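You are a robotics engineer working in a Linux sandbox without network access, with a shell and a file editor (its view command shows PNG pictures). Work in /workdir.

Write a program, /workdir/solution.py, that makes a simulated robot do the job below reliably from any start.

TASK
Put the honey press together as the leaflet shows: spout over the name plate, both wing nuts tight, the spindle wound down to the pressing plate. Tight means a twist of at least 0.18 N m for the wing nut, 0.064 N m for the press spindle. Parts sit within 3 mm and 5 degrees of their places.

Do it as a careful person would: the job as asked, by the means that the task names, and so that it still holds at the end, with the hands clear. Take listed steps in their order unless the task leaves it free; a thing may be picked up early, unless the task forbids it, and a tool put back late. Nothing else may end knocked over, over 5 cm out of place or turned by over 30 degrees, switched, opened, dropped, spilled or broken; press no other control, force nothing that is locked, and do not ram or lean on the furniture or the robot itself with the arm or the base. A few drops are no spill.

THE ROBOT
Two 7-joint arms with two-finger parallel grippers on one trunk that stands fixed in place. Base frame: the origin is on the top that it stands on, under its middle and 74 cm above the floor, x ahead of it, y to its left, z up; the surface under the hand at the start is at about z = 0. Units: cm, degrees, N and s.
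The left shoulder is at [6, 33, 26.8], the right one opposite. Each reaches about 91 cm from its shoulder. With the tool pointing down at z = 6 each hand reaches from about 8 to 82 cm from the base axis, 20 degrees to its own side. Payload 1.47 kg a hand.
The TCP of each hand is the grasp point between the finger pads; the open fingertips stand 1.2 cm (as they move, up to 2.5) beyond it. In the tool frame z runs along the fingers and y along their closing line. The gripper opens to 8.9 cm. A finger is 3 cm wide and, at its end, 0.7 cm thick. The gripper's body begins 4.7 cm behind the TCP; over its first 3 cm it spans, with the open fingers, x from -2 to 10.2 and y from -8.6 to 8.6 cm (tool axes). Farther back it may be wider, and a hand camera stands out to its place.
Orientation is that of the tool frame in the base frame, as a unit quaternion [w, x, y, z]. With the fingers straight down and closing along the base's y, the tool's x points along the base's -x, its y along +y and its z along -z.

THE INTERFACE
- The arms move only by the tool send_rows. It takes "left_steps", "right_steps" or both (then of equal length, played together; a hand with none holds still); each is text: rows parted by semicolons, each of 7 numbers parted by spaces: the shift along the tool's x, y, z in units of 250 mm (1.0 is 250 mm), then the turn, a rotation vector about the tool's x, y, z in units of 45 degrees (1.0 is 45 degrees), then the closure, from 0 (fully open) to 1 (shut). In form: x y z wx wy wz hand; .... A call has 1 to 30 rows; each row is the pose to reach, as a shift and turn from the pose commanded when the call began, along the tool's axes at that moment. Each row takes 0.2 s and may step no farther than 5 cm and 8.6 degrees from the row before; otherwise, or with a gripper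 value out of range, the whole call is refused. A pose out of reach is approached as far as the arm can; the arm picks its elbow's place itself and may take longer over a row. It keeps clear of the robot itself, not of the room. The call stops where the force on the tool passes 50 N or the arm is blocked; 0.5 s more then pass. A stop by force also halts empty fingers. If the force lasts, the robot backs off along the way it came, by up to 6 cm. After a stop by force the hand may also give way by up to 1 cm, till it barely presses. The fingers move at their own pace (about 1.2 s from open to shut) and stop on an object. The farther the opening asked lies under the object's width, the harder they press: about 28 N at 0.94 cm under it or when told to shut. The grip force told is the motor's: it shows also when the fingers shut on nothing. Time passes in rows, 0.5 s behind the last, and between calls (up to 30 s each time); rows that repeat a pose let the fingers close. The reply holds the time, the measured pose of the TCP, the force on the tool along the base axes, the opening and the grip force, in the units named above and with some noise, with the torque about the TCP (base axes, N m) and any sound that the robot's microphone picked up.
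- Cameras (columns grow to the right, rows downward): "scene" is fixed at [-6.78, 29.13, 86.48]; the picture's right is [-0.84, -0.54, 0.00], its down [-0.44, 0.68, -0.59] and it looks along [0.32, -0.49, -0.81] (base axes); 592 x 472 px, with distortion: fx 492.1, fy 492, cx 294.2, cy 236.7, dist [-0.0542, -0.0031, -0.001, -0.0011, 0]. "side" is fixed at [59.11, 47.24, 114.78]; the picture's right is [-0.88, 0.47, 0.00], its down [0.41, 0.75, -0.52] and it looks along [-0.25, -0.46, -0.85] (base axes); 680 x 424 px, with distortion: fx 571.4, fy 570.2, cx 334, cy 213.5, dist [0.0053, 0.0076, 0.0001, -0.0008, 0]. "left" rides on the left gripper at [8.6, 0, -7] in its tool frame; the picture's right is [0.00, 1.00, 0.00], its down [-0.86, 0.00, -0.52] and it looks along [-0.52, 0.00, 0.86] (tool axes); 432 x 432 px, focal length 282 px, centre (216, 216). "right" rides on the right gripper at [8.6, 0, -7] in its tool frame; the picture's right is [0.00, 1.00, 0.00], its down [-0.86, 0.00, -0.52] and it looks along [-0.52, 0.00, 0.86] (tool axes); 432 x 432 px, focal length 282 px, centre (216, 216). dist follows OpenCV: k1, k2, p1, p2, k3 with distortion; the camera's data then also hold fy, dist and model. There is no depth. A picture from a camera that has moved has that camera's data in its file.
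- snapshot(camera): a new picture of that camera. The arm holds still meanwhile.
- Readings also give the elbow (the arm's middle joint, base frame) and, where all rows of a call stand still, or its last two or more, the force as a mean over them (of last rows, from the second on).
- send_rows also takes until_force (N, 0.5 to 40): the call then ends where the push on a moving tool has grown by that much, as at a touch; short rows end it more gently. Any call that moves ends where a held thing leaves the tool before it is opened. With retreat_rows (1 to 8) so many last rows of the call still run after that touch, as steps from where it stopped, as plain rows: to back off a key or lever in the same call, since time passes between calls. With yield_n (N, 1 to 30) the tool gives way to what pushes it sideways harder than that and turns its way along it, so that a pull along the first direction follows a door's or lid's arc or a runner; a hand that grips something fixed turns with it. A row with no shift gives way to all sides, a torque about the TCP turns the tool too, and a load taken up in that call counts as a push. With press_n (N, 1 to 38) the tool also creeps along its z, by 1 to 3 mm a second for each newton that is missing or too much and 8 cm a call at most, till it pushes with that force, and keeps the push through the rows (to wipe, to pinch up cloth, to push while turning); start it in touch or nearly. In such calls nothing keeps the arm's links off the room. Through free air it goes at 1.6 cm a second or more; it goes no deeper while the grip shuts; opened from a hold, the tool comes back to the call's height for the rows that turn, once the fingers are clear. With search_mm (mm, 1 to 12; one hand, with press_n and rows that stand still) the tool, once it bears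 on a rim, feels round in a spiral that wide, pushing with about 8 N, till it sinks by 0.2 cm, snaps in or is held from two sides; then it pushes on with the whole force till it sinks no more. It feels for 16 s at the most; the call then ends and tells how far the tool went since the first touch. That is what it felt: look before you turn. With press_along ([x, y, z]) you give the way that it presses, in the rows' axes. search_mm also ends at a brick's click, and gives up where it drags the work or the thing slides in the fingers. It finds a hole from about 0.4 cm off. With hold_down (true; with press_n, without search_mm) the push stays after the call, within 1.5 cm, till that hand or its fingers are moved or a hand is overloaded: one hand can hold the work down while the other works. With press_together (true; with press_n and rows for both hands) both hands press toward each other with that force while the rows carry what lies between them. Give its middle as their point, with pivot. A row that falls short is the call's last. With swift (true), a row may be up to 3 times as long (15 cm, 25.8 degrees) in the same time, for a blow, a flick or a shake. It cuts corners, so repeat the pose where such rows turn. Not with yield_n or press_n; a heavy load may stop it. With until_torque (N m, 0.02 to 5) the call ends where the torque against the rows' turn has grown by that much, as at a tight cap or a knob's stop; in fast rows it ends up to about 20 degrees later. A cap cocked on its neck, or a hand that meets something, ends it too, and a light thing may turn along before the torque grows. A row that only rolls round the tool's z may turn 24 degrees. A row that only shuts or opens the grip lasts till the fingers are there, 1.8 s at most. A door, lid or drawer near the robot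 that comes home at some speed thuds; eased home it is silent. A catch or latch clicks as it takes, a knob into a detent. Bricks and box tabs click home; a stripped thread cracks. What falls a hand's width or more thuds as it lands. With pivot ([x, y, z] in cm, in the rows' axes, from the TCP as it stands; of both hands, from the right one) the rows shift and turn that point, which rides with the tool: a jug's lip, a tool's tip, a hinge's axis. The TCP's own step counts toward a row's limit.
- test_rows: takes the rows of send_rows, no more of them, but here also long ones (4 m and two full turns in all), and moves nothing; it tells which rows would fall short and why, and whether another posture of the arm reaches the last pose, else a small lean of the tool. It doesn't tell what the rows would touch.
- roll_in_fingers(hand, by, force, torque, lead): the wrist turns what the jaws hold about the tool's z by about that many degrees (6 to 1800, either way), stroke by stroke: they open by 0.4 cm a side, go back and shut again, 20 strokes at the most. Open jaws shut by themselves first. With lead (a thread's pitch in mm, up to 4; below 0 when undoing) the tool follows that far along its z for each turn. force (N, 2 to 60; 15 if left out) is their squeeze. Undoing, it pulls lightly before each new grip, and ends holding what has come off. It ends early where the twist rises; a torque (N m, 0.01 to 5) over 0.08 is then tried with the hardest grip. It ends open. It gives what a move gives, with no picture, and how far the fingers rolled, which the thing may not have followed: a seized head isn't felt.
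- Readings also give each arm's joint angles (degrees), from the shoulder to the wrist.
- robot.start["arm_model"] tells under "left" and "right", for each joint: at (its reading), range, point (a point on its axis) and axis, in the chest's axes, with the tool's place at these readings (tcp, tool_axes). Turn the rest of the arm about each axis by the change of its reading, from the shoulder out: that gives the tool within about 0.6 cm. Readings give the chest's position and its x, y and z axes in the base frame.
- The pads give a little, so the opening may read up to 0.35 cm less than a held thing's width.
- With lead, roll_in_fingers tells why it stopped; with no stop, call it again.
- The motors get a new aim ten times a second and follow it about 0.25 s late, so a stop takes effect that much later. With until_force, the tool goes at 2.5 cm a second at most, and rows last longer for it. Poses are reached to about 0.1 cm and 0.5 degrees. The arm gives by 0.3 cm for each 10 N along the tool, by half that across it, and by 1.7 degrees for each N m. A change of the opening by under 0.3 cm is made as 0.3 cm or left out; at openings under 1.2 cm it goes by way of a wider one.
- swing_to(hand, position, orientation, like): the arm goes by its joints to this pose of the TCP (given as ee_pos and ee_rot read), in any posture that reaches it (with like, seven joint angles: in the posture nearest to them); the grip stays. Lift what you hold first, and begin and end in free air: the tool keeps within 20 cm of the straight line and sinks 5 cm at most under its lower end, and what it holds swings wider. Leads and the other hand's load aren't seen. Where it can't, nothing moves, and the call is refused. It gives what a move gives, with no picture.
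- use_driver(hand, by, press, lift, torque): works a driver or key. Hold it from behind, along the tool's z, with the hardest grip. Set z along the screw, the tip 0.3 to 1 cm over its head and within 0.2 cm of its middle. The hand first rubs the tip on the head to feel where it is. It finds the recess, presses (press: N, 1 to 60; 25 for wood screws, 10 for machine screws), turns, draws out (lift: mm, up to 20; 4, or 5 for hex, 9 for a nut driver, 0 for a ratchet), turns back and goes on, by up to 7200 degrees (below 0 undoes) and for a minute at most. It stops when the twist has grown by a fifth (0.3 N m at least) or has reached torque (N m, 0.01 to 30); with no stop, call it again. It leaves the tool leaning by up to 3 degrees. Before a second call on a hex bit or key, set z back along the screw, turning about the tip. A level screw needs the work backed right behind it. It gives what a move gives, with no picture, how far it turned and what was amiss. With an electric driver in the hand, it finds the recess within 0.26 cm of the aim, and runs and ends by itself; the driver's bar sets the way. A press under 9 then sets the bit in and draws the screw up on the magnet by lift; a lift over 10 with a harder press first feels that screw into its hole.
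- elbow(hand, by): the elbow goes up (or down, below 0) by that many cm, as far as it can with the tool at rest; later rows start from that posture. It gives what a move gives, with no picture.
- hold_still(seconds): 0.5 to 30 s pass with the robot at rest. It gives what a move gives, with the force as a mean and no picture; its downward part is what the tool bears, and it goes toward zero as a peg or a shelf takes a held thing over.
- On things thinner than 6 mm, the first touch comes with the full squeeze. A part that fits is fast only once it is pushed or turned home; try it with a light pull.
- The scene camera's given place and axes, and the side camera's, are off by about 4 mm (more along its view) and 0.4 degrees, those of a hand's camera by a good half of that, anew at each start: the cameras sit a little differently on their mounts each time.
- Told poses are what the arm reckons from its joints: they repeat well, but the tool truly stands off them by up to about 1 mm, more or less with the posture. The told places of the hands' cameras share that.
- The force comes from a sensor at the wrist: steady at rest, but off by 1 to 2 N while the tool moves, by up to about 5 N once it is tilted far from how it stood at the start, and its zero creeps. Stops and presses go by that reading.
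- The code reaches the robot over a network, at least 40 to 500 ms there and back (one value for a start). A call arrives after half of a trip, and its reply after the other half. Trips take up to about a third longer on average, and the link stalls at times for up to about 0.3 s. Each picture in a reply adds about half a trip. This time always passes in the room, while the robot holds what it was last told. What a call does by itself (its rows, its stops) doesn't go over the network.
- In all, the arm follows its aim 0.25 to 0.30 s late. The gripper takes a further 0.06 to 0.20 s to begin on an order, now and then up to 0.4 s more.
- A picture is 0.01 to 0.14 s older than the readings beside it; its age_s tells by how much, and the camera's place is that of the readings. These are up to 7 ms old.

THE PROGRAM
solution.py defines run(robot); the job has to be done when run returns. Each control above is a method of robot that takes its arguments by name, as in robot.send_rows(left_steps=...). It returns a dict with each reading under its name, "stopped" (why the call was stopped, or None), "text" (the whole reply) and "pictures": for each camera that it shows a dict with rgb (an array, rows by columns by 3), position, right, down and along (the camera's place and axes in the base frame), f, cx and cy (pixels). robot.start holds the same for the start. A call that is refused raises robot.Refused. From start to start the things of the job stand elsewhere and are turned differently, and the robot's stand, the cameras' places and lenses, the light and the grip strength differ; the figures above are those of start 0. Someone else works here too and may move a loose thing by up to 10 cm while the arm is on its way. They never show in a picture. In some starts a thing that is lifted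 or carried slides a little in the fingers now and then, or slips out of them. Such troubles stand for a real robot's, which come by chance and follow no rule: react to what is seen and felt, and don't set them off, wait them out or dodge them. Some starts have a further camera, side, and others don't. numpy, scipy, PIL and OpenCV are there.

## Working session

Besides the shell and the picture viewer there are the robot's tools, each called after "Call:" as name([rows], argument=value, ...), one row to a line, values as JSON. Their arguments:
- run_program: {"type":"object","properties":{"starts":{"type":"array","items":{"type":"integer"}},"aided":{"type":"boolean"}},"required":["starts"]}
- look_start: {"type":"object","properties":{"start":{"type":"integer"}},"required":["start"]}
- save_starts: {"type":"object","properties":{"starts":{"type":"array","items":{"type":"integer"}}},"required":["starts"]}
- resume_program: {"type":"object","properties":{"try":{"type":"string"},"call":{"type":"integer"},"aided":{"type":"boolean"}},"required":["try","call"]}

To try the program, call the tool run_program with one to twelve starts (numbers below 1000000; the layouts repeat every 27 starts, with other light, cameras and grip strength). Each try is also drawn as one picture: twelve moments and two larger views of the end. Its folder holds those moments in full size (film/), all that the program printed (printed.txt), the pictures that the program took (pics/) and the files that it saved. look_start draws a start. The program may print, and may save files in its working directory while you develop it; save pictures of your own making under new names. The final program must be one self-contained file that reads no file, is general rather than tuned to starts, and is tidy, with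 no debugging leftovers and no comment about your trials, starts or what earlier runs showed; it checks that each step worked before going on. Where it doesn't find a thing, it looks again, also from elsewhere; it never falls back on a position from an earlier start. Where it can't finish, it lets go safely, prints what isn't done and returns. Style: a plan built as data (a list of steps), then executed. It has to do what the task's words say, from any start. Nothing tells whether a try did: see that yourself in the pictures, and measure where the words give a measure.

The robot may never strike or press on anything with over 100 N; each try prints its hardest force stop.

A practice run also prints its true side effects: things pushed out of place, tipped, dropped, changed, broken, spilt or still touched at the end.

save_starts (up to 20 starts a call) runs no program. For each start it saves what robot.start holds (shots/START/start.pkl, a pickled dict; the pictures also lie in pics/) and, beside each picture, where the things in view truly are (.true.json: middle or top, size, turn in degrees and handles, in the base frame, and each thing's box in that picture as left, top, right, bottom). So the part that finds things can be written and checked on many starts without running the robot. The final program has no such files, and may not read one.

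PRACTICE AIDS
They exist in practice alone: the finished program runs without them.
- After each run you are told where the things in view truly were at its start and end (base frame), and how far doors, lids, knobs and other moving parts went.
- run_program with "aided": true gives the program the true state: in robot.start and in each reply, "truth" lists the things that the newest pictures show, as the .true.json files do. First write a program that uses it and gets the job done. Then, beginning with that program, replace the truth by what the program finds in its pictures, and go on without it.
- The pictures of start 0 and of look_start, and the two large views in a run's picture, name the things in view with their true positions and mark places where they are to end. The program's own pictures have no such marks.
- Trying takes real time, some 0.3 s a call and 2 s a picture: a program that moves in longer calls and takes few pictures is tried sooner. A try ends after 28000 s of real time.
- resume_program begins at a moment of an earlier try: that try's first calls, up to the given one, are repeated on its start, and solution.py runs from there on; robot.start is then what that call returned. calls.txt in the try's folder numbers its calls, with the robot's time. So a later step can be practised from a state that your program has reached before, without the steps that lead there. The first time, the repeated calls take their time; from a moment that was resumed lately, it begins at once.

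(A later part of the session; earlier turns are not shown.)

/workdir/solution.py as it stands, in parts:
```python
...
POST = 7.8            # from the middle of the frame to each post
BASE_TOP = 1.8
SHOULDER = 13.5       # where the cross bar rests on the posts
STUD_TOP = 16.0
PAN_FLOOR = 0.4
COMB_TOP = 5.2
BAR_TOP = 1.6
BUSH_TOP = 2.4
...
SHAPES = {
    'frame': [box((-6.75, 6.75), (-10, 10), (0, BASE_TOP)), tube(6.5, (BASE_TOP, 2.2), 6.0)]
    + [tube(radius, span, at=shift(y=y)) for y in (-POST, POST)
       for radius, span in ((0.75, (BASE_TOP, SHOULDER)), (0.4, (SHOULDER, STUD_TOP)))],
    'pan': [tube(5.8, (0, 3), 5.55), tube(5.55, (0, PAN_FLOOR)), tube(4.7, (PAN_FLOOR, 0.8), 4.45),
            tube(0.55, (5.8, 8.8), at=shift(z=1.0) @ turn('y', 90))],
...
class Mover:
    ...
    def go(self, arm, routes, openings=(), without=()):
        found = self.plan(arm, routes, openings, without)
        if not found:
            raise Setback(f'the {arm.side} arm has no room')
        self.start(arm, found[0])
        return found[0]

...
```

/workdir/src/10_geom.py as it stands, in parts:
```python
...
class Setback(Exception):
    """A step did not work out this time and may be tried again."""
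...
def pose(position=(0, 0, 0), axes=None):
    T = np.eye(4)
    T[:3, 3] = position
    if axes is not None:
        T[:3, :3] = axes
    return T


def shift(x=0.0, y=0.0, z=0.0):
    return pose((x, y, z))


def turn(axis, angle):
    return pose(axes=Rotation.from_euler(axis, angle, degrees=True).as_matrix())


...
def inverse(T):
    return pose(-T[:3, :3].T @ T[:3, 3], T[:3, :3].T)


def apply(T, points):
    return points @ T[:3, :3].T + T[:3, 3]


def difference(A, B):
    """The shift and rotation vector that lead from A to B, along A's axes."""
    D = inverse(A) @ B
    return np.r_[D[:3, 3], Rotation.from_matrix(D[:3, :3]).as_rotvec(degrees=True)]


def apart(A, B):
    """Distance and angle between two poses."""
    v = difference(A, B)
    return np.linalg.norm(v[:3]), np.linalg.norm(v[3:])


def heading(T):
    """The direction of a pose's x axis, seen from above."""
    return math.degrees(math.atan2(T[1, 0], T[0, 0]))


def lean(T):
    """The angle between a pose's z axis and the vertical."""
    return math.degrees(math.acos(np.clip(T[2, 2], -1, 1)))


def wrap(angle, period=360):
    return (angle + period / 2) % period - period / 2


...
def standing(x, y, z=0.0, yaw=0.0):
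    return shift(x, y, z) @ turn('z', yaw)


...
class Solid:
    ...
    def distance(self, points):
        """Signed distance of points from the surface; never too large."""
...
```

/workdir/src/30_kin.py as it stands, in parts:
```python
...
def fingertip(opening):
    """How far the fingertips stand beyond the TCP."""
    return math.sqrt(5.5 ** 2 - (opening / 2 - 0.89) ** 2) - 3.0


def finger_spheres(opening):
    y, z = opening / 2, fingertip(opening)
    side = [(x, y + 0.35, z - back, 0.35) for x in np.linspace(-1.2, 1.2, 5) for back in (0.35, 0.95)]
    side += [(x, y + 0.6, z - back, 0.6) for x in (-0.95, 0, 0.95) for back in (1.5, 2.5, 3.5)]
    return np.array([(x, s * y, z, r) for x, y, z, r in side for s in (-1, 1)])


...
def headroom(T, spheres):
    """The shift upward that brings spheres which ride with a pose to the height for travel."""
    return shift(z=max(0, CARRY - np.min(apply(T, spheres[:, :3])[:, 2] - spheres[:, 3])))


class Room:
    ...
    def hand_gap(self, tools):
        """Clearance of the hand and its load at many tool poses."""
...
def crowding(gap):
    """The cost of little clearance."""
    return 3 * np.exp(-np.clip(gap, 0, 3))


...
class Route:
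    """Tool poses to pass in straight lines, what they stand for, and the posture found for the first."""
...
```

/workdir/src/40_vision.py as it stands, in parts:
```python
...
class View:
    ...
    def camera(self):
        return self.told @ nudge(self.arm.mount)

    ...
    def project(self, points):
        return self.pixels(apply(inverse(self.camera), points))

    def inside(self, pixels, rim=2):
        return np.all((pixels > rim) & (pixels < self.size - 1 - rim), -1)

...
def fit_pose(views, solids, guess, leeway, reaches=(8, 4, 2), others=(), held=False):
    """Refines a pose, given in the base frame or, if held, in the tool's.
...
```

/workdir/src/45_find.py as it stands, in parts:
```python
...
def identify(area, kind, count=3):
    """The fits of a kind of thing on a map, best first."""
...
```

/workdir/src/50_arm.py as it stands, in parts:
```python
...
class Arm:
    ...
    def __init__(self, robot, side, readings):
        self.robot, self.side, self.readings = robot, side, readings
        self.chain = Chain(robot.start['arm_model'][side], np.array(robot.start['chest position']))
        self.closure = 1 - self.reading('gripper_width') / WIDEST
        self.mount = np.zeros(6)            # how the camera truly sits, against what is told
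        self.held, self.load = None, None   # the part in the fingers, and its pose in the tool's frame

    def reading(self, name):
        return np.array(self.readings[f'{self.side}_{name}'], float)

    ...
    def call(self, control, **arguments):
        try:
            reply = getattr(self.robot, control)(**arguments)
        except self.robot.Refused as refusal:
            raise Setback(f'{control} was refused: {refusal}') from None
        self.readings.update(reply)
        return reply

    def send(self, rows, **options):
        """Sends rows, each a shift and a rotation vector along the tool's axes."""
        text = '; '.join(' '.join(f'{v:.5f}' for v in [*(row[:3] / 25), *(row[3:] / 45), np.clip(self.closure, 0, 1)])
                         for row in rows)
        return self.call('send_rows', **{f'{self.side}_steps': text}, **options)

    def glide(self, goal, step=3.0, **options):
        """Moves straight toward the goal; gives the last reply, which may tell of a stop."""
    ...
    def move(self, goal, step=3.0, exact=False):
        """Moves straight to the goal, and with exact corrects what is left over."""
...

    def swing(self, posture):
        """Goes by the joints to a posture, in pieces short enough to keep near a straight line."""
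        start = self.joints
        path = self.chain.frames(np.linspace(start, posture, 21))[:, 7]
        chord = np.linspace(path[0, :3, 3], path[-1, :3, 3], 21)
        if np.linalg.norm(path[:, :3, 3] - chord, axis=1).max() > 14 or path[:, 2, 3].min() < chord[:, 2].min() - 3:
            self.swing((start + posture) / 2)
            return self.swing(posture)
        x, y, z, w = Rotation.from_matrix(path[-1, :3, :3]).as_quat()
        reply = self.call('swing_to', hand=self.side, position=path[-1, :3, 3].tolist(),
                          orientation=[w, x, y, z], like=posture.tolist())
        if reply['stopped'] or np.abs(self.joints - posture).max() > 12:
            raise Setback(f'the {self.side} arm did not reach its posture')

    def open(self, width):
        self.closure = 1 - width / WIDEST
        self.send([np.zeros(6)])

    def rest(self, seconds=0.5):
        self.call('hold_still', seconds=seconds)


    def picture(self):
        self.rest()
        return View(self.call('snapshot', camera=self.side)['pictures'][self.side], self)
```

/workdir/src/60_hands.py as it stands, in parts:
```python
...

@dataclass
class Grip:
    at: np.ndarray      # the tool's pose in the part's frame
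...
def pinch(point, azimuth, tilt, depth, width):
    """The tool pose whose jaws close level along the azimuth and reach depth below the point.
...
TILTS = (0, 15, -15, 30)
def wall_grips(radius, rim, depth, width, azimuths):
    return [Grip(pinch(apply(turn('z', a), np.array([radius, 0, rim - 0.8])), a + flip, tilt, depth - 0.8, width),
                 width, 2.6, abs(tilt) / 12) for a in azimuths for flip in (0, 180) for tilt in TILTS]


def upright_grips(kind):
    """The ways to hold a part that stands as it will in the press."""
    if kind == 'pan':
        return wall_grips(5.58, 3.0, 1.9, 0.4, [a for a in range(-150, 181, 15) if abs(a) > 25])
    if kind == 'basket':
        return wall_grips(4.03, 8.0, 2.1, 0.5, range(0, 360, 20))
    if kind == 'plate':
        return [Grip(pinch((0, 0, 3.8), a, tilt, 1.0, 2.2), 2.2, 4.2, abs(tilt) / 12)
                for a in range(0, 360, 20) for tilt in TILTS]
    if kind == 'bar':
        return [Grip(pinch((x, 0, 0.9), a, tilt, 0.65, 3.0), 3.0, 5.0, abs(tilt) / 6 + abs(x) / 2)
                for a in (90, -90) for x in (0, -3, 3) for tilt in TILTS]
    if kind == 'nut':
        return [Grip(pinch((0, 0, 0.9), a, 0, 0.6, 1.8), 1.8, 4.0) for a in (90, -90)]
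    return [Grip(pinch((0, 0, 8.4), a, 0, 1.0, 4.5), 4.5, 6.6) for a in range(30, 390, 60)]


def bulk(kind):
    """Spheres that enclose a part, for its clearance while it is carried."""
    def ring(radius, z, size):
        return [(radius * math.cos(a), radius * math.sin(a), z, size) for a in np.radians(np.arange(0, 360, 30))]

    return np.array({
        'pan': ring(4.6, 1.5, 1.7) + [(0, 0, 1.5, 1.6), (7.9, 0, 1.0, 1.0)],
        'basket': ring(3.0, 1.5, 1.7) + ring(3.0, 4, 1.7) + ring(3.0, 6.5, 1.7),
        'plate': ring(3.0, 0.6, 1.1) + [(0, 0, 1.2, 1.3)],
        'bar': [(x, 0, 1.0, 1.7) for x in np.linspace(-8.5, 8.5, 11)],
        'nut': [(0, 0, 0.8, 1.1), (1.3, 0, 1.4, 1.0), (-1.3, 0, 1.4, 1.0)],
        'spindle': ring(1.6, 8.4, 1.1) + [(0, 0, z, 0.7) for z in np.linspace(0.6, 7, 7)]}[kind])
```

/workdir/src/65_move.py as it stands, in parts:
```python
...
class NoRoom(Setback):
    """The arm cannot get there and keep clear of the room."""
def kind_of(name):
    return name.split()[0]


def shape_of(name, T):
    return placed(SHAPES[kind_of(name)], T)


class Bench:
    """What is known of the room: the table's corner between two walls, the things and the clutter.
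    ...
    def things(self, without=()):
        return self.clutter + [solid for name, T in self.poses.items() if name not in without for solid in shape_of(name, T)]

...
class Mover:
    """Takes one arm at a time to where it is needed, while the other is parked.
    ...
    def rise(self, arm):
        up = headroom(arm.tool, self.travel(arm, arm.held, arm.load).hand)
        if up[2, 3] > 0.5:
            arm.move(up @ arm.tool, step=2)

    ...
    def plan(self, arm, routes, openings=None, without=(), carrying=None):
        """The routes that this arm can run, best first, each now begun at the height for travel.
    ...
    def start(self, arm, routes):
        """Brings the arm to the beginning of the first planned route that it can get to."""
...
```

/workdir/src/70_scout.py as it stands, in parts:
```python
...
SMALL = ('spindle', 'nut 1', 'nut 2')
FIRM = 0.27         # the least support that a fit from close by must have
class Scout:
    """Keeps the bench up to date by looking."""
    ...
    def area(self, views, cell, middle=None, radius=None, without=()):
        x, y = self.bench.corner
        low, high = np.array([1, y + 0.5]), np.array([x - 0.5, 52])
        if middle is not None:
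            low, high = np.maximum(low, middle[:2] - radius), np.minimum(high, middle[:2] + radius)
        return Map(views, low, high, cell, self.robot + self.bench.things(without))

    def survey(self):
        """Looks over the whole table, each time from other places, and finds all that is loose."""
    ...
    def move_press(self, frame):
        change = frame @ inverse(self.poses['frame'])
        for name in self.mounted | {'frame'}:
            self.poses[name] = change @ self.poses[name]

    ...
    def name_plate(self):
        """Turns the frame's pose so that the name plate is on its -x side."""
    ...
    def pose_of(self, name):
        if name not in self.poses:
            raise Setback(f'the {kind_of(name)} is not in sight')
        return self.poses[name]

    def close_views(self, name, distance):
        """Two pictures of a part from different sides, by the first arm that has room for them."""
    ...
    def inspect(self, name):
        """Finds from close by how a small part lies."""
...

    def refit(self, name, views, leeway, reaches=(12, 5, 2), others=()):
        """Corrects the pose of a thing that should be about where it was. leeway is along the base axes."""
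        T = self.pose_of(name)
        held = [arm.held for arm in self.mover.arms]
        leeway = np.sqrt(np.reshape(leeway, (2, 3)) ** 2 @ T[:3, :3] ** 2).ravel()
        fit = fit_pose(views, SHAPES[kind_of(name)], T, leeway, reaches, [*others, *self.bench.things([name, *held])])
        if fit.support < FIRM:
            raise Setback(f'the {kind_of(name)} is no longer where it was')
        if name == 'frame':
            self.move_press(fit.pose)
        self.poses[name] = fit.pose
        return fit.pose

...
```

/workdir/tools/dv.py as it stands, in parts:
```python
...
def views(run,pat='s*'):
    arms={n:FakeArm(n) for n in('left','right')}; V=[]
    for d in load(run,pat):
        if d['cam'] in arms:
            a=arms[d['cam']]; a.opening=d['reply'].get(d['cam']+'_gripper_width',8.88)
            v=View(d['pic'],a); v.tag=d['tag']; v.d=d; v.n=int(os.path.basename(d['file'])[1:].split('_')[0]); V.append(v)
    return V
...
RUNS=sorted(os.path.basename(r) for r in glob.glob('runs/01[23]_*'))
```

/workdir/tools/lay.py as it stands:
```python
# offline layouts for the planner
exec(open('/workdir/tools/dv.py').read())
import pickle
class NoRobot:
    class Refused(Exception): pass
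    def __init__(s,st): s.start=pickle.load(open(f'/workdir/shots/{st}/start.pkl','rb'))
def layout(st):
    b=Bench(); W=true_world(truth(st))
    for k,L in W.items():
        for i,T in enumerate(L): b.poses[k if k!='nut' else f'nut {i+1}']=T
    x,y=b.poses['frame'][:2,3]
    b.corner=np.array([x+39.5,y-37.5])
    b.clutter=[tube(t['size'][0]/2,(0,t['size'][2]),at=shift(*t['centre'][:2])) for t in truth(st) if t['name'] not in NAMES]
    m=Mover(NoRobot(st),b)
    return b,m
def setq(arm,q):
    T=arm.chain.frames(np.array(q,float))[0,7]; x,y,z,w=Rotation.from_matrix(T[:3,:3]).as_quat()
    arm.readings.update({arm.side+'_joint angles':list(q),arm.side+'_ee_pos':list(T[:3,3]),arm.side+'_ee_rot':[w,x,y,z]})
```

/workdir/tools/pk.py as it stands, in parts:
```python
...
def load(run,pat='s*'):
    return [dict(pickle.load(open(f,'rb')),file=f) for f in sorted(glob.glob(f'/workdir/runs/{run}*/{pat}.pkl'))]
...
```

```bash
cd /workdir && ls runs/011_start1 | head -8; cut -c1-170 runs/011_start1/printed.txt | grep -v "^   TRUTH" | sed -n 1,75p
```

```text
calls.txt
film
film.png
pics
printed.txt
s0001_.pkl
s0002_.pkl
s0007_pre_nut.pkl
START KEYS ['stopped', 'text', 'time', 'chest position', 'chest axes', 'truth', 'pictures', 'arm_model']
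take nut 2 2 cost 3.98 False [-16.61  -5.82  23.15 144.22   3.47  41.19 101.82] plan+go 5.3s
  gripped 3.95 expected 4.0
  load shift [-0.    0.03 -0.03  0.18 -0.31  0.08]
E 0.0 tool 89.88658902950773
  #20 t168 send_rows r {'until_force': 4} p[33.34, -18.37, 19.33] F[-0.2, -0.6, 0.4] T[0.09, 0.0, 0.01] w3.95 g24  STOP stopped in row 11 (right hand): the force on the t
OFF (0.3, 0) tilt 0 at [ 0.33 -0.02 -0.06] F [-0.2  0.   0.4]
  lifted [0.3  0.02 0.99] F [0. 0. 0.]
  #30 t180 send_rows r {'until_force': 4} p[33.01, -18.01, 19.31] F[0.0, -0.4, 0.2] T[0.09, 0.05, 0.0] w3.95 g24  STOP stopped in row 11 (right hand): the force on the to
OFF (0, 0.3) tilt 0 at [ 0.    0.34 -0.08] F [0.  0.1 0.1]
  lifted [-0.05  0.31  1.02] F [ 0.   0.  -0.2]
  #40 t191 send_rows r {'until_force': 4} p[33.27, -18.31, 19.33] F[0.4, -0.5, 0.2] T[0.1, 0.03, 0.01] w3.95 g24  STOP stopped in row 9 (right hand): the force on the too
OFF (0.2, 0) tilt 0 at [ 0.27  0.03 -0.06] F [-0.2  0.1  0.4]
  lifted [0.18 0.04 0.94] F [-0.1  0.1 -0.1]
  #50 t203 send_rows r {'until_force': 4} p[33.09, -18.13, 19.31] F[0.1, -0.7, 0.4] T[0.13, 0.05, 0.01] w3.95 g24  STOP stopped in row 11 (right hand): the force on the t
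OFF (0, 0.2) tilt 0 at [ 0.08  0.21 -0.08] F [0.  0.1 0.4]
  lifted [-0.03  0.21  1.01] F [-0.1  0.1  0. ]
  #60 t214 send_rows r {'until_force': 4} p[33.08, -18.35, 19.25] F[-0.4, -0.7, 0.0] T[0.07, 0.03, 0.01] w3.95 g24  STOP stopped in row 9 (right hand): the force on the t
OFF (0.12, 0) tilt 0 at [ 0.04 -0.01 -0.14] F [-2.9 -0.4  1.4]
  lifted [ 0.13 -0.01  0.99] F [ 0.3  0.3 -0.1]
  #70 t226 send_rows r {'until_force': 4} p[33.0, -18.25, 19.33] F[0.1, -1.0, 0.5] T[0.1, 0.04, 0.01] w3.95 g24  STOP stopped in row 10 (right hand): the force on the too
OFF (0, 0.12) tilt 0 at [-0.02  0.1  -0.06] F [-0.1 -0.2  0.4]
  lifted [-0.01  0.2   1.01] F [ 0.   0.2 -0.2]
  #80 t238 send_rows r {'until_force': 4} p[33.01, -18.38, 19.22] F[0.1, -0.5, 0.3] T[0.08, 0.02, 0.01] w3.95 g24  STOP stopped in row 14 (right hand): the force on the t
OFF (0, 0) tilt 0 at [-0.02 -0.03 -0.17] F [ 0.4 -2.8  0.9]
  #83 t240 send_rows r {'until_force': 6} p[33.01, -18.37, 19.24] F[0.3, -0.8, 0.3] T[0.12, 0.03, 0.01] w3.95 g24  STOP stopped in row 4 (right hand): the force on the to
  lifted [-0.03 -0.01 -0.15] F [-0.2 -0.2  0.5]
  #90 t248 send_rows r {'until_force': 4} p[33.34, -18.39, 19.35] F[-0.2, -0.5, 0.6] T[0.08, 0.01, 0.01] w3.95 g24  STOP stopped in row 10 (right hand): the force on the 
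OFF (0.3, 0) tilt 0 at [ 0.32 -0.04 -0.04] F [-0.1 -0.2  0.6]
  #92 t258 send_rows r {'press_n': 6, 'search_mm': 4} p[33.01, -18.38, 19.09] F[0.1, -0.4, 0.4] T[0.13, 0.02, 0.0] w3.95 g24  STOP stopped in row 2 (right hand): it sank 
  searched [-0.03 -0.02 -0.3 ] F [-0.2  0.   0.3]
  #95 t261 send_rows r {'until_force': 6} p[33.03, -18.38, 19.09] F[0.0, -0.5, -0.1] T[0.08, 0.0, 0.02] w3.95 g23  STOP stopped in row 5 (right hand): the force on the to
  lifted [-0.03 -0.02 -0.3 ] F [0.1 0.  0.4]
  #102 t269 send_rows r {'until_force': 4} p[33.0, -18.04, 19.22] F[0.1, -0.5, 0.3] T[0.1, 0.05, 0.01] w3.95 g24  STOP stopped in row 13 (right hand): the force on the to
OFF (0, 0.3) tilt 0 at [-0.02  0.3  -0.17] F [-0.1  0.   0.6]
  #104 t276 send_rows r {'press_n': 6, 'search_mm': 4} p[33.0, -18.24, 18.82] F[1.5, -0.5, -0.3] T[0.12, 0.09, 0.03] w3.95 g24  STOP stopped in row 2 (right hand): it san
  searched [ 0.02  0.11 -0.57] F [ 0.6  0.6 -0.3]
  #107 t279 send_rows r {'until_force': 6} p[32.99, -18.24, 18.82] F[0.1, -0.7, -0.6] T[0.12, 0.02, 0.01] w3.95 g24  STOP stopped in row 4 (right hand): the force on the 
  lifted [ 0.02  0.12 -0.57] F [-0.1  0.1 -0.1]
  #111 t285 send_rows r {'until_force': 4} p[33.03, -18.27, 18.83] F[1.0, 2.7, -1.9] T[0.14, 0.05, 0.01] w3.95 g24  STOP stopped in row 18 (right hand): the force on the 
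take spindle 6 cost 0.54 True [-13.51 -10.59  26.1  136.33   5.78  53.33 -13.26] plan+go 3.3s
  gripped 5.04 expected 4.5
  load shift [ 0.15  0.16  0.04  1.15 -0.07  0.  ]
E 89.99999999999999 tool 30.013328347392942
  #130 t314 send_rows r {'until_force': 4} p[33.26, -10.38, 25.0] F[0.2, -2.6, -0.4] T[0.22, 0.1, 0.01] w5.04 g23  STOP stopped in row 18 (right hand): the force on the t
OFF (0.4, 0) tilt 0 at [ 0.29 -0.07 -0.58] F [-0.4 -2.3  0.6]
  lifted [ 0.42 -0.09  0.97] F [ 0.  -0.1 -0.1]
  #140 t328 send_rows r {'until_force': 4} p[33.12, -10.46, 24.96] F[0.6, -2.5, -1.3] T[0.21, 0.04, 0.02] w5.04 g23  STOP stopped in row 19 (right hand): the force on the
OFF (0.25, 0) tilt 0 at [ 0.16 -0.08 -0.59] F [-0.2 -3.  -0.5]
  lifted [0.21 0.06 0.98] F [ 0.1  0.  -0.4]
  #150 t342 send_rows r {'until_force': 4} p[32.97, -10.41, 24.99] F[1.0, -5.3, -0.5] T[-0.02, 0.02, 0.01] w5.04 g23  STOP stopped in row 17 (right hand): the force on th
OFF (0, 0.25) tilt 0 at [ 0.07 -0.04 -0.58] F [ 0.9 -7.   0.8]
  lifted [-0.08  0.55  0.97] F [-0.1  0.  -0.1]
  #160 t357 send_rows r {'until_force': 4} p[32.97, -10.47, 24.96] F[-0.1, -2.0, -0.5] T[0.19, 0.1, 0.01] w5.04 g23  STOP stopped in row 19 (right hand): the force on the
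OFF (0.15, 0) tilt 0 at [ 0.13 -0.07 -0.62] F [-1.3 -4.   2. ]
  lifted [0.16 0.15 0.99] F [ 0.2 -0.1  0. ]
  #170 t371 send_rows r {'until_force': 4} p[32.92, -10.45, 24.95] F[1.1, -3.1, -1.3] T[0.12, 0.03, -0.01] w5.04 g24  STOP stopped in row 17 (right hand): the force on th
OFF (0, 0) tilt 0 at [-0.02 -0.08 -0.63] F [ 0.5 -2.6 -0.3]
  lifted [-0.03  0.1   1.02] F [-0.1  0.  -0.1]
  #180 t385 send_rows r {'until_force': 4} p[33.65, -10.45, 25.02] F[0.7, -3.1, 1.0] T[0.04, 0.01, 0.01] w5.04 g23  STOP stopped in row 18 (right hand): the force on the 
OFF (0, 0) tilt 4 at [ 0.09 -0.08 -0.54] F [ 0.2 -2.8  1.9]
  lifted [-0.1   0.18  0.96] F [-0.1  0.1 -0.1]
  #190 t399 send_rows r {'until_force': 4} p[34.26, -10.44, 25.0] F[1.3, -3.1, -1.3] T[0.06, -0.01, 0.02] w5.04 g23  STOP stopped in row 17 (right hand): the force on the
OFF (0, 0) tilt 8 at [ 0.07 -0.09 -0.51] F [ 0.5 -2.5  0.2]
  lifted [-0.15  0.12  1.04] F [-0.2  0.3  0. ]
  #200 t414 send_rows r {'until_force': 4} p[33.23, -10.38, 24.99] F[0.0, -3.1, -1.1] T[0.19, 0.14, 0.02] w5.04 g23  STOP stopped in row 18 (right hand): the force on the
OFF (0.4, 0) tilt 0 at [ 0.32 -0.02 -0.59] F [-1.1 -2.9  0. ]
  #202 t432 send_rows r {'press_n': 6, 'search_mm': 4} p[32.58, -10.37, 24.81] F[1.8, -10.6, 5.6] T[-0.01, 0.03, 0.03] w5.04 g23   the right tool went since the first tou
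  searched [-0.16 -0.33 -0.76] F [  1.  -10.7   7.1]
  #205 t435 send_rows r {'until_force': 6} p[32.63, -10.38, 24.81] F[1.3, -1.7, -0.3] T[0.21, 0.11, 0.01] w5.04 g23  STOP stopped in row 8 (right hand): the force on the 
  lifted [-0.18 -0.33 -0.76] F [ 0.2 -1.6  0.7]
  #209 t442 send_rows r {'until_force': 4} p[32.89, -10.35, 24.84] F[1.0, -1.2, -0.2] T[0.02, 0.04, 0.01] w5.04 g23  STOP stopped in row 22 (right hand): the force on the
CALLS 216
```

```bash
cd /workdir && cat > tmp/b.py <<'E'
exec(open('/workdir/tools/lay.py').read())
mounts=pickle.load(open('tmp/mounts.pkl','rb'))
for run in RUNS:
    st=int(run.split('start')[1])%27
    V=views(run); b,m=layout(st); sc=Scout(m); arm=m.arms[0]; arm.mount=mounts[run]
    for v in V: v.arm=arm
    out=[]
    for name in SMALL:
        k=kind_of(name); c=apply(b.poses[name],np.array([0,0,{'nut':1.1,'spindle':4.6}[k]]))
        C=[v for v in V if v.tag=='close_'+k and v.inside(v.project(c[None]),100)[0] and np.linalg.norm(v.camera[:3,3]-c)<30]
        if not C: continue
        b.poses.pop(name)
        f=identify(sc.area(C,0.15,c,9),k,2)
        if not f: out.append(name+' none'); continue
        T=f[0].pose; b.poses[name]=T
        out.append('%s[%d] s%.2f lean %.0f roll %.0f dz %.2f'%(k[:3],len(C),f[0].support,lean(T),np.degrees(np.arctan2(T[2,0],T[2,1])) if lean(T)>30 else 0,(apply(T,np.array([0,0,{'nut':1.1,'spindle':4.6}[k]]))-c)[2]))
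    print(st,' | '.join(out))
E
python3 tmp/b.py
```

```text
0 spi[2] s0.47 lean 74 roll 14 dz -0.03 | nut[2] s0.60 lean 90 roll 0 dz -0.02 | nut[2] s0.60 lean 89 roll -1 dz 0.01
2 spi[2] s0.47 lean 81 roll -7 dz -0.03 | nut[2] s0.55 lean 89 roll 0 dz 0.01 | nut[3] s0.57 lean 89 roll 0 dz 0.02
5 spi[2] s0.48 lean 75 roll 35 dz -0.06 | nut[3] s0.65 lean 0 roll 0 dz 0.00 | nut[3] s0.65 lean 89 roll 0 dz 0.01
3 spi[2] s0.48 lean 1 roll 0 dz -0.08 | nut[3] s0.64 lean 89 roll 0 dz 0.02 | nut[3] s0.59 lean 88 roll -1 dz -0.01
4 spi[2] s0.49 lean 75 roll -16 dz 0.07 | nut[2] s0.42 lean 94 roll -4 dz 0.27 | nut[2] s0.60 lean 90 roll 0 dz 0.08
7 spi[2] s0.38 lean 69 roll -11 dz 0.05 | nut[2] s0.52 lean 90 roll 0 dz 0.01 | nut[2] s0.59 lean 0 roll 0 dz 0.01
8 spi[2] s0.42 lean 69 roll -7 dz -0.07 | nut[2] s0.55 lean 89 roll -0 dz 0.02 | nut[2] s0.57 lean 90 roll 1 dz 0.03
9 spi[2] s0.50 lean 69 roll 15 dz 0.14 | nut[2] s0.57 lean 91 roll 0 dz 0.04 | nut[2] s0.59 lean 89 roll -0 dz 0.00
10 spi[2] s0.45 lean 1 roll 0 dz -0.07 | nut[2] s0.57 lean 90 roll -0 dz 0.02 | nut[2] s0.58 lean 91 roll -3 dz -0.03
12 spi[2] s0.47 lean 74 roll -19 dz -0.08 | nut[2] s0.59 lean 89 roll 0 dz 0.03 | nut[1] s0.59 lean 89 roll -0 dz 0.09
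14 spi[2] s0.43 lean 1 roll 0 dz -0.05 | nut[2] s0.63 lean 90 roll 19 dz -0.05 | nut[2] s0.60 lean 90 roll 0 dz 0.02
17 spi[2] s0.38 lean 1 roll 0 dz -0.11 | nut[2] s0.49 lean 91 roll -1 dz 0.00 | nut[2] s0.55 lean 90 roll -1 dz 0.01
20 nut[2] s0.55 lean 90 roll -17 dz -0.11 | nut[2] s0.62 lean 92 roll -2 dz 0.07
24 spi[2] s0.46 lean 79 roll 21 dz -0.03 | nut[2] s0.61 lean 90 roll 0 dz 0.00 | nut[2] s0.57 lean 90 roll 0 dz 0.04
25 spi[2] s0.45 lean 68 roll 15 dz 0.01 | nut[2] s0.59 lean 90 roll 0 dz -0.05 | nut[2] s0.59 lean 90 roll -1 dz 0.03
```

```bash
cd /workdir && python3 - <<'E'
def sub(f,a,b):
    s=open(f).read(); assert a in s,(f,a); open(f,'w').write(s.replace(a,b))
# ---- grips
s=open('src/60_hands.py').read()
a=s.index("def upright_grips"); b=s.index("def bulk")
s=s[:a]+'''def upright_grips(kind):
    """The ways to hold a part that stands as it will in the press."""
    if kind == 'pan':
        return wall_grips(5.6, 3.0, 1.6, 0.4, [a for a in range(-150, 181, 15) if abs(a) > 25])
    if kind == 'basket':
        return wall_grips(4.03, 8.0, 2.1, 0.5, range(0, 360, 20))
    if kind == 'plate':
        return [Grip(pinch((0, 0, 3.8), a, tilt, 1.0, 2.2), 2.2, 4.2, abs(tilt) / 12)
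                for a in range(0, 360, 20) for tilt in TILTS]
    if kind == 'bar':
        return [Grip(pinch((x, 0, 0.9), a, tilt, 0.65, 3.0), 3.0, 5.0, abs(tilt) / 6 + abs(x) / 2)
                for a in (90, -90) for x in (0, -3, 3) for tilt in TILTS]
    if kind == 'nut':
        return [Grip(pinch((0, 0, 1.9), a, tilt, 1.0, 4.0), 4.0, 5.2, abs(tilt) / 12) for a in (0, 180) for tilt in TILTS]
    return [Grip(pinch((0, 0, 8.4), a, tilt, 1.0 + abs(tilt) / 50, 4.6), 4.6, 6.6, abs(tilt) / 12)
            for a in range(30, 390, 60) for tilt in TILTS]


def fitting_grips(kind, T):
    """The grips in which a part at the pose T can be taken straight to its place."""
    if lean(T) < 25:
        return upright_grips(kind)
    back, along = inverse(T), heading(T @ turn('y', -90))
    if kind == 'spindle':
        return [Grip(back @ pinch(apply(T, np.array([0, 0, 8.35])), along + 90, tilt, depth, 4.7), 4.7, 6.4,
                     abs(tilt - 40) / 20 + 2 - depth) for tilt in (50, 40, 30, 15, 0) for depth in (2.0, 1.4)]
    if kind == 'nut' and abs(T[2, 0]) < 0.17:
        return [Grip(back @ pinch(apply(T, np.array([0, 0, 1.8])), along - 90, tilt, 0.65, 4.0), 4.0, 5.2, (30 + tilt) / 30)
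                for tilt in (-30, -20, -10, 0)]
    return []


def end_grips(T, depth, width):
    """The grips along the axis of a lying nut, which serve only to move it to a better place."""
    up = turn('x', math.copysign(90, -T[2, 1]))
    return [Grip(shift(z=width / 2) @ up @ pinch((0, 0, 0), a, 0, depth, width), width, 3.6) for a in (90, -90)]


'''+s[b:]
open('src/60_hands.py','w').write(s.rstrip()+'\n')

# ---- arm
sub('src/50_arm.py','''    def swing(self, posture):''','''    def feel(self, goal, step=1.0, force=6):
        """Moves straight toward the goal until it touches something; gives the way that is left."""
        self.glide(goal, step, until_force=force)
        return apart(self.tool, goal)[0]

    def orbit(self, middle, angle, pitch, step=8, **options):
        """Turns the tool clockwise about the vertical through a point, sinking as on a thread."""
        tool, count = self.tool, math.ceil(angle / step)
        rows = []
        for part in np.arange(1, count + 1) / count * angle:
            goal = standing(*middle[:2], -pitch * part / 360, -part) @ shift(*-middle[:2]) @ tool
            rows.append(np.r_[difference(tool, goal)[:3], -part * tool[2, :3]])
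        return self.send(rows, **options)

    def roll(self, angle):
        count = max(1, math.ceil(abs(angle) / 20))
        if self.send([np.r_[np.zeros(5), angle * k / count] for k in range(1, count + 1)])['stopped']:
            raise Setback(f'the {self.side} hand cannot turn')

    def swing(self, posture):''')
sub('src/50_arm.py','''        self.call('hold_still', seconds=seconds)


''','''        self.call('hold_still', seconds=seconds)

''')
s=open('src/50_arm.py').read(); open('src/50_arm.py','w').write(s.rstrip()+'\n\n')

# ---- scout
s=open('src/70_scout.py').read()
a=s.index("    def refit(")
s=s[:a]+'''    def hiders(self, views, without):
        """What may hide a thing in these pictures: the other things, and what the hand holds."""
        arm = views[0].arm
        held = shape_of(arm.held, arm.tool @ arm.load) if arm.held else []
        return held + self.bench.things([*without, *(arm.held for arm in self.mover.arms)])

    def refit(self, name, views, leeway, reaches=(12, 5, 2)):
        """Corrects the pose of a thing that should be about where it was. leeway is along the base axes."""
        T = self.pose_of(name)
        leeway = np.sqrt(np.reshape(leeway, (2, 3)) ** 2 @ T[:3, :3] ** 2).ravel()
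        fit = fit_pose(views, SHAPES[kind_of(name)], T, leeway, reaches, self.hiders(views, [name]))
        if fit.support < FIRM or apart(T, fit.pose)[0] > 1:
            raise Setback(f'the {kind_of(name)} is no longer where it was')
        self.poses[name] = fit.pose
        return fit.pose

    def refit_press(self, views, reaches=(12, 5, 2)):
        """Corrects the pose of the frame, together with all that is on it."""
        names, T = self.mounted | {'frame'}, self.poses['frame']
        solids = [solid for name in sorted(names) for solid in shape_of(name, inverse(T) @ self.poses[name])]
        fit = fit_pose(views, solids, standing(*T[:2, 3], 0, heading(T)), (0.3, 0.3, 0.08, 0.12, 0.12, 1), reaches,
                       self.hiders(views, names))
        if fit.support < FIRM or apart(T, fit.pose)[0] > 1:
            raise Setback('the frame is no longer where it was')
        self.move_press(fit.pose)

    def in_hand(self, arm, view):
        """Finds how the held part sits in the fingers, even if it has slid in them."""
        pads = shift(z=fingertip(arm.opening) - 0.7)
        solids, others = shape_of(arm.held, inverse(pads) @ arm.load), self.bench.things([arm.held])
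        fit = fit_pose([view], solids, pads, (0.15, 0.05, 0.15, 1.5, 4, 2), (12, 5, 2), others, held=True)
        if fit.support < FIRM:
            raise Setback(f'the {kind_of(arm.held)} does not sit in the fingers as it should')
        arm.load = fit.pose @ inverse(pads) @ arm.load
'''
open('src/70_scout.py','w').write(s)
E
cat > src/80_job.py <<'E'


# ---------------------------------------------------------------------------- the work

@dataclass
class Thread:
    pitch: float
    end: float          # the height of the part when it is wound down
    twist: float        # N m to which it is tightened
    period: float       # the turn after which it offers the same grip
    grip: Grip


@dataclass
class Seat:
    """A part's place in the frame's axes; for a threaded part, the place where the thread takes."""
    at: np.ndarray
    yaws: tuple         # the turns that it may have there
    entry: float        # how far above its place it first meets the press
    below: str = None   # the part that it is lined up with, if that is not the frame
    thread: Thread = None


ANY = tuple(range(0, 360, 30))
NUT = Thread(0.125, SHOULDER + BAR_TOP, 0.26, 180, Grip(pinch((0, 0, 1.9), 90, 0, 0.45, 0.33), 0.33, 5.4))
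SCREW = Thread(0.6, 12.25, 0.14, 60, Grip(pinch((0, 0, 8.4), 30, 0, 1.0, 4.5), 4.5, 6.6))
SEATS = {
    'pan': Seat(shift(z=BASE_TOP), (180,), 0.5),
    'basket': Seat(shift(z=BASE_TOP + PAN_FLOOR), ANY, 0.7, 'pan'),
    'plate': Seat(shift(z=BASE_TOP + PAN_FLOOR + COMB_TOP), ANY, 2.8, 'basket'),
    'bar': Seat(shift(z=SHOULDER), (90, -90), 2.5),
    'nut 1': Seat(shift(0, -POST, STUD_TOP - 0.2), ANY, 0.2, None, NUT),
    'nut 2': Seat(shift(0, POST, STUD_TOP - 0.2), ANY, 0.2, None, NUT),
    'spindle': Seat(shift(z=SHOULDER + BUSH_TOP - 0.6), ANY, 0.6, 'bar', SCREW),
}
HOVER = 0.5         # the gap at which a part is lined up
FIRST_TURN = 45     # a threaded part is turned by so much before it is let go


class Job:
    """The steps of the work. Each raises a Setback unless it sees or feels that it has worked."""

    def __init__(self, robot):
        self.bench = Bench()
        self.mover = Mover(robot, self.bench)
        self.scout, self.poses = Scout(self.mover), self.bench.poses

    def prepare(self):
        for arm in self.mover.arms:
            arm.move(shift(z=max(0, 38 - arm.tool[2, 3])) @ arm.tool)
        self.scout.survey()
        self.scout.name_plate()

    # ---- taking and putting down

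    def choose(self, name, grips, onward):
        """An arm, and its routes to a grip after which it can run one of the routes onward(load)."""
        T, openings = self.scout.pose_of(name), grips and (grips[0].opening, grips[0].width)
        load = bulk(kind_of(name))
        for arm in self.mover.arms if grips else ():
            room, routes = self.mover.room(arm, openings, [name]), []
            for grip in grips:
                corners = np.array([route.corners for route in onward(inverse(grip.at))])
                gap = room.hand_gap(corners.reshape(-1, 4, 4)).reshape(len(corners), -1).min(1).max()
                if gap >= 0:
                    routes.append(Route([headroom(T, load) @ T @ grip.at, T @ grip.at], grip.cost + crowding(gap), grip))
            picks, totals = self.mover.plan(arm, routes, openings, [name]), {}
            for pick in picks:
                if pick.choice not in totals and len(totals) < 8 and pick.cost + 1.5 < min(totals.values(), default=np.inf):
                    carrying = name, inverse(pick.choice.at), pick.posture
                    puts = self.mover.plan(arm, onward(carrying[1]), openings, [name], carrying)
                    totals[pick.choice] = pick.cost + puts[0].cost if puts else np.inf
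            if min(totals.values(), default=np.inf) < np.inf:
                return arm, [pick for pick in picks if pick.choice is min(totals, key=totals.get)]
        raise NoRoom(f'there is no room to take the {kind_of(name)}')

    def above(self, name, grip):
        """The tool pose with the fingertips just over a part, straight above a grip."""
        T = self.poses[name]
        top = max(solid.corners[:, 2].max() for solid in shape_of(name, T))
        tips = apply(T @ grip.at, finger_spheres(grip.opening)[:, :3])[:, 2].min()
        return shift(z=top + 1.5 - tips) @ T @ grip.at

    def lower(self, arm, goal):
        if arm.feel(goal) > 0.3:
            raise Setback(f'something is in the way of the {arm.side} hand')

    def clasp(self, arm, name, grip):
        arm.open(0)
        arm.rest()
        if abs(arm.opening - grip.width) > min(0.6, 0.1 + grip.width / 5):
            raise Setback(f'the fingers did not close on the {kind_of(name)}')

    def take(self, name, grips, onward):
        arm, routes = self.choose(name, grips, onward)
        grip = routes[0].choice
        arm.open(grip.opening)
        self.mover.start(arm, routes)
        for _ in range(2):
            self.scout.refit(name, [arm.picture()], (0.3, 0.3, 0.06, 0.3, 0.3, 3))
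            self.lower(arm, self.above(name, grip))
        arm.move(self.above(name, grip), exact=True)
        self.lower(arm, self.poses[name] @ grip.at)
        self.clasp(arm, name, grip)
        arm.held, arm.load, arm.grip = name, inverse(grip.at), grip
        self.scout.mounted.discard(name)
        self.mover.rise(arm)
        self.scout.in_hand(arm, arm.picture())
        return arm

    def let_go(self, arm):
        self.poses[arm.held], arm.held = arm.tool @ arm.load, None
        arm.open(arm.grip.opening)
        self.mover.rise(arm)

    def free_spots(self, name, attitude):
        """Poses on the table, in the given attitude, that are well clear of all else."""
        attitude = pose(axes=attitude[:3, :3])
        corners = np.concatenate([solid.corners for solid in shape_of(name, attitude)])
        attitude = shift(*-corners.mean(0)[:2], -corners[:, 2].min()) @ attitude
        frame = self.poses['frame'][:3, 3]
        places = np.array([(x, y, 1.0) for x in range(18, 50, 3) for y in frame[1] + np.arange(-30, 31, 3)])
        room = np.min([solid.distance(places) for solid in self.bench.solids([name])[1:] + self.scout.robot], 0)
        best = np.argsort(np.linalg.norm(places - frame, axis=1) / 20 - np.minimum(room, 11))[:12:3]
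        return [standing(x, y, 0, yaw) @ attitude for x, y, _ in places[best] for yaw in range(0, 360, 60)]

    def put_down(self, arm, places):
        routes = [Route([T @ inverse(arm.load)]) for T in places]
        route = self.mover.go(arm, routes, (arm.opening, arm.grip.opening))
        self.lower(arm, shift(z=1) @ route.corners[-1])
        if arm.feel(shift(z=-0.5) @ route.corners[-1], 0.12, 3) > 1.1:
            raise Setback(f'the {kind_of(arm.held)} does not reach the table')
        self.let_go(arm)

    def make_room(self, name):
        """Moves a part that cannot be taken straight to its place out into the open."""
        T = self.poses[name]
        choices = [(fitting_grips(kind_of(name), T), T)]
        if kind_of(name) == 'nut' and lean(T) > 25:
            flat = turn('x', math.copysign(90, T[2, 1]))
            choices += [(end_grips(T, 0.4, 2.18), flat), (end_grips(T, -0.3, 1.2), flat)]
        for grips, attitude in choices:
            places = self.free_spots(name, attitude)
            try:
                arm = self.take(name, grips, lambda load: [Route([place @ inverse(load)]) for place in places])
            except NoRoom:
                continue
            return self.put_down(arm, places)
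        raise NoRoom(f'there is no room to take the {kind_of(name)}')

    # ---- putting parts on the press

    def place_of(self, name, yaw):
        seat = SEATS[name]
        T = self.poses['frame'] @ seat.at
        x, y, _ = apply(self.poses[seat.below], np.array([0, 0, seat.entry])) if seat.below else T[:3, 3]
        return standing(x, y, T[2, 3], heading(T) + yaw)

    def ways_on(self, name, load):
        seat, at = SEATS[name], inverse(load)
        turns = (0, -FIRST_TURN) if seat.thread else (0,)
        return [Route([shift(z=seat.entry + HOVER) @ self.place_of(name, yaw) @ at]
                      + [self.place_of(name, yaw + more) @ at for more in turns], 0, yaw) for yaw in seat.yaws]

    def line_up(self, arm, yaw):
        """Brings the held part just over its place, going by pictures that show them both."""
        name, seat = arm.held, SEATS[arm.held]
        for _ in range(5):
            view = arm.picture()
            self.scout.in_hand(arm, view)
            self.scout.refit_press([view])
            if seat.below:
                self.scout.refit(seat.below, [view], (0.06, 0.06, 0.02, 0.05, 0.05, 0.3), (3, 2))
            hover = shift(z=seat.entry + HOVER) @ self.place_of(name, yaw)
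            off = difference(hover, arm.tool @ arm.load)
            if np.linalg.norm(off[:2]) < 0.04 and abs(off[2]) < 0.2 and np.linalg.norm(off[3:]) < 0.8:
                return
            if off[2] > 2:
                self.lower(arm, shift(z=1) @ hover @ inverse(arm.load))
            arm.move(hover @ inverse(arm.load), step=0.5, exact=True)

    def press(self, arm, force, unloaded):
        """The options for a call that presses straight down; unloaded is the reading in free air."""
        return {'press_n': float(np.clip(force + unloaded[2], 1, 15)), 'press_along': (-arm.tool[2, :3]).tolist()}

    def insert(self, arm, yaw, search):
        """Lowers the lined-up part; tells whether it went home, or for a thread, whether it holds."""
        seat, place = SEATS[arm.held], self.place_of(arm.held, yaw)
        hover, unloaded = arm.tool, arm.reading('force')

        def height():
            return (arm.tool @ arm.load)[2, 3] - place[2, 3]

        def sink():
            arm.feel(shift(z=-0.4 - height()) @ arm.tool, 0.07 if seat.thread else 0.14, 4)

        sink()
        if search and height() > seat.entry - 0.3:
            arm.send([np.zeros(6)] * 2, search_mm=4, **self.press(arm, 6, unloaded))
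            sink()
        if seat.thread:
            arm.orbit((arm.tool @ arm.load)[:3, 3], FIRST_TURN, 0, 5, **self.press(arm, 5, unloaded))
            arm.rest()
            home = height() < 0.3 and arm.feel(shift(z=0.8) @ arm.tool, 0.07, 4) > 0.35
        else:
            home = height() < 0.25
        if not home:
            arm.feel(shift(z=hover[2, 3] - arm.tool[2, 3]) @ arm.tool, 0.2, 8)
            arm.move(hover)
        return home

    def mount(self, name):
        """Takes a part and sets it in its place, or starts it on its thread."""
        def onward(load):
            return self.ways_on(name, load)

        for moved in (False, True):
            if name in SMALL:
                self.scout.inspect(name)
            try:
                arm = self.take(name, fitting_grips(kind_of(name), self.scout.pose_of(name)), onward)
                break
            except NoRoom:
                if moved:
                    raise
                self.make_room(name)
        yaw = self.mover.go(arm, onward(arm.load), (arm.opening, arm.grip.opening)).choice
        for search in (False, True, True):
            self.line_up(arm, yaw)
            if self.insert(arm, yaw, search):
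                self.let_go(arm)
                return self.check(name)
        raise Setback(f'the {kind_of(name)} does not go into its place')

    def check(self, name):
        """Looks from two sides whether a part that was let go sits in its place."""
        seat = SEATS[name]
        _, views = self.scout.close_views(name, 22)
        self.scout.refit_press(views)
        T = self.scout.refit(name, views, (0.2, 0.2, 0.15, 1, 1, 10 if seat.thread else 2))
        off = difference(self.poses['frame'] @ seat.at, T)
        turned = min(abs(wrap(heading(T) - heading(self.poses['frame']) - yaw)) for yaw in seat.yaws)
        if np.linalg.norm(off[:2]) > 0.27 or off[2] > 0.25 or lean(T) > 3.5 or (seat.yaws != ANY and turned > 3):
            raise Setback(f'the {kind_of(name)} does not sit in its place')
        self.scout.mounted.add(name)

    # ---- threads

    def reach_round(self, name):
        """Brings a hand over a threaded part and finds its axis from both ends of a stroke.

        Gives the arm and the part's heading at which a stroke ends.
        """
        thread, T = SEATS[name].thread, self.poses[name]
        grip, (x, y, z) = thread.grip, T[:3, 3]
        routes = [Route([standing(x, y, height, yaw - turned) @ grip.at
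                         for height, turned in ((z, 0), (z, 95), (thread.end, 190))], 0, yaw - 185) for yaw in ANY]
        arm = self.mover.arms[0]
        arm.open(grip.opening)
        route = self.mover.go(arm, routes, (grip.opening, grip.width), [name])
        self.lower(arm, shift(z=2.5) @ route.corners[1])
        views = [arm.picture()]
        arm.roll(180)
        views.append(arm.picture())
        T = self.scout.refit(name, views, (0.2, 0.2, 0.1, 0.3, 0.3, 10))
        ahead = 185 - (route.choice + 185 - heading(T)) % thread.period
        self.poses[name] = standing(*T[:3, 3], route.choice + ahead)
        arm.roll(5 - ahead)
        arm.move(shift(z=2) @ self.poses[name] @ grip.at, exact=True)
        self.lower(arm, self.poses[name] @ grip.at)
        return arm, route.choice

    def wind(self, name):
        """Winds a started part down stroke by stroke, and tightens it in small steps."""
        thread = SEATS[name].thread
        grip, snug = thread.grip, False
        arm, last = self.reach_round(name)

        def ahead():
            return wrap(heading(self.poses[name]) - last - 90) + 90

        def screw(angle, **options):
            before, T = heading(arm.tool), self.poses[name]
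            reply = arm.orbit(T[:3, 3], angle, thread.pitch, **options)
            turned = wrap(before - heading(arm.tool) - 90) + 90
            self.poses[name] = shift(z=-thread.pitch * turned / 360) @ T @ turn('z', -turned)
            return reply

        while self.poses[name][2, 3] > thread.end - 0.35:
            arm.move(self.poses[name] @ grip.at, exact=True)
            arm.rest()
            free = arm.reading('ft_torque')[2]
            self.clasp(arm, name, grip)
            if not snug and ahead() > 3:
                snug = bool(screw(ahead(), until_torque=0.06)['stopped'])
            while snug and ahead() > 3:
                screw(3)
                arm.rest()
                if arm.reading('ft_torque')[2] - free >= thread.twist:
                    arm.open(grip.opening)
                    self.mover.rise(arm)
                    return self.check_wound(name)
            arm.open(grip.opening)
            arm.roll(-180)
            self.poses[name] = self.poses[name] @ turn('z', 180)
        raise Setback(f'the {kind_of(name)} does not get tight')

    def check_wound(self, name):
        _, views = self.scout.close_views(name, 20)
        self.scout.refit_press(views)
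        T = self.scout.refit(name, views, (0.1, 0.1, 0.2, 0.3, 0.3, 10))
        if T[2, 3] - self.poses['frame'][2, 3] > SEATS[name].thread.end + 0.25:
            raise Setback(f'the {kind_of(name)} is not wound down')

    # ---- setbacks

    def clear_hands(self):
        """Puts down what is held, opens the fingers and lifts the hands."""
        for arm in self.mover.arms:
            arm.rest()
            if arm.held and arm.opening < arm.grip.width / 2:
                arm.held = None
            if arm.held:
                self.put_down(arm, [self.poses[arm.held], *self.free_spots(arm.held, self.poses[arm.held])])
            arm.open(max(arm.opening + 1, 2.6) if arm.reading('grasp_force') > 5 else arm.opening)
            self.mover.rise(arm)

    def recover(self):
        self.clear_hands()
        if 'frame' in self.poses:
            self.scout.survey()
E
cat > src/90_plan.py <<'E'


# ---------------------------------------------------------------------------- the plan

@dataclass
class Step:
    title: str
    action: object
    parts: tuple = ()


PLAN = [
    Step('find the press and its parts', Job.prepare),
    Step('set the drip pan in the frame, spout over the name plate', Job.mount, ('pan',)),
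    Step('stand the basket in the pan', Job.mount, ('basket',)),
    Step('lay the pressing plate in the basket', Job.mount, ('plate',)),
    Step('put the cross bar on the posts', Job.mount, ('bar',)),
    Step('start the first wing nut', Job.mount, ('nut 1',)),
    Step('tighten the first wing nut', Job.wind, ('nut 1',)),
    Step('start the second wing nut', Job.mount, ('nut 2',)),
    Step('tighten the second wing nut', Job.wind, ('nut 2',)),
    Step('start the spindle in the bar', Job.mount, ('spindle',)),
    Step('wind the spindle down to the plate', Job.wind, ('spindle',)),
]
ATTEMPTS = 5


def carry_out(job, step):
    """Tries a step until it has worked; tells whether it has."""
    for attempt in range(ATTEMPTS):
        try:
            if attempt:
                job.recover()
            step.action(job, *step.parts)
            return True
        except Setback as setback:
            print(f'{step.title}: {setback}')
    return False


def run(robot):
    job = Job(robot)
    left = list(itertools.dropwhile(lambda step: carry_out(job, step), PLAN))
    with contextlib.suppress(Setback):
        job.clear_hands()
    print('Not done: ' + '; '.join(step.title for step in left) if left else 'The honey press is assembled.')
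E
python3 - <<'E'
def sub(f,a,b):
    s=open(f).read(); assert a in s,(f,a); open(f,'w').write(s.replace(a,b))
sub('/workdir/src/60_hands.py','@dataclass\nclass Grip','@dataclass(eq=False)\nclass Grip')
sub('/workdir/src/50_arm.py',"        self.held, self.load = None, None   # the part in the fingers, and its pose in the tool's frame\n","        self.held, self.load = None, None   # the part in the fingers, and its pose in the tool's frame\n        self.grip = None\n")
E
```

```text
(no output)
```

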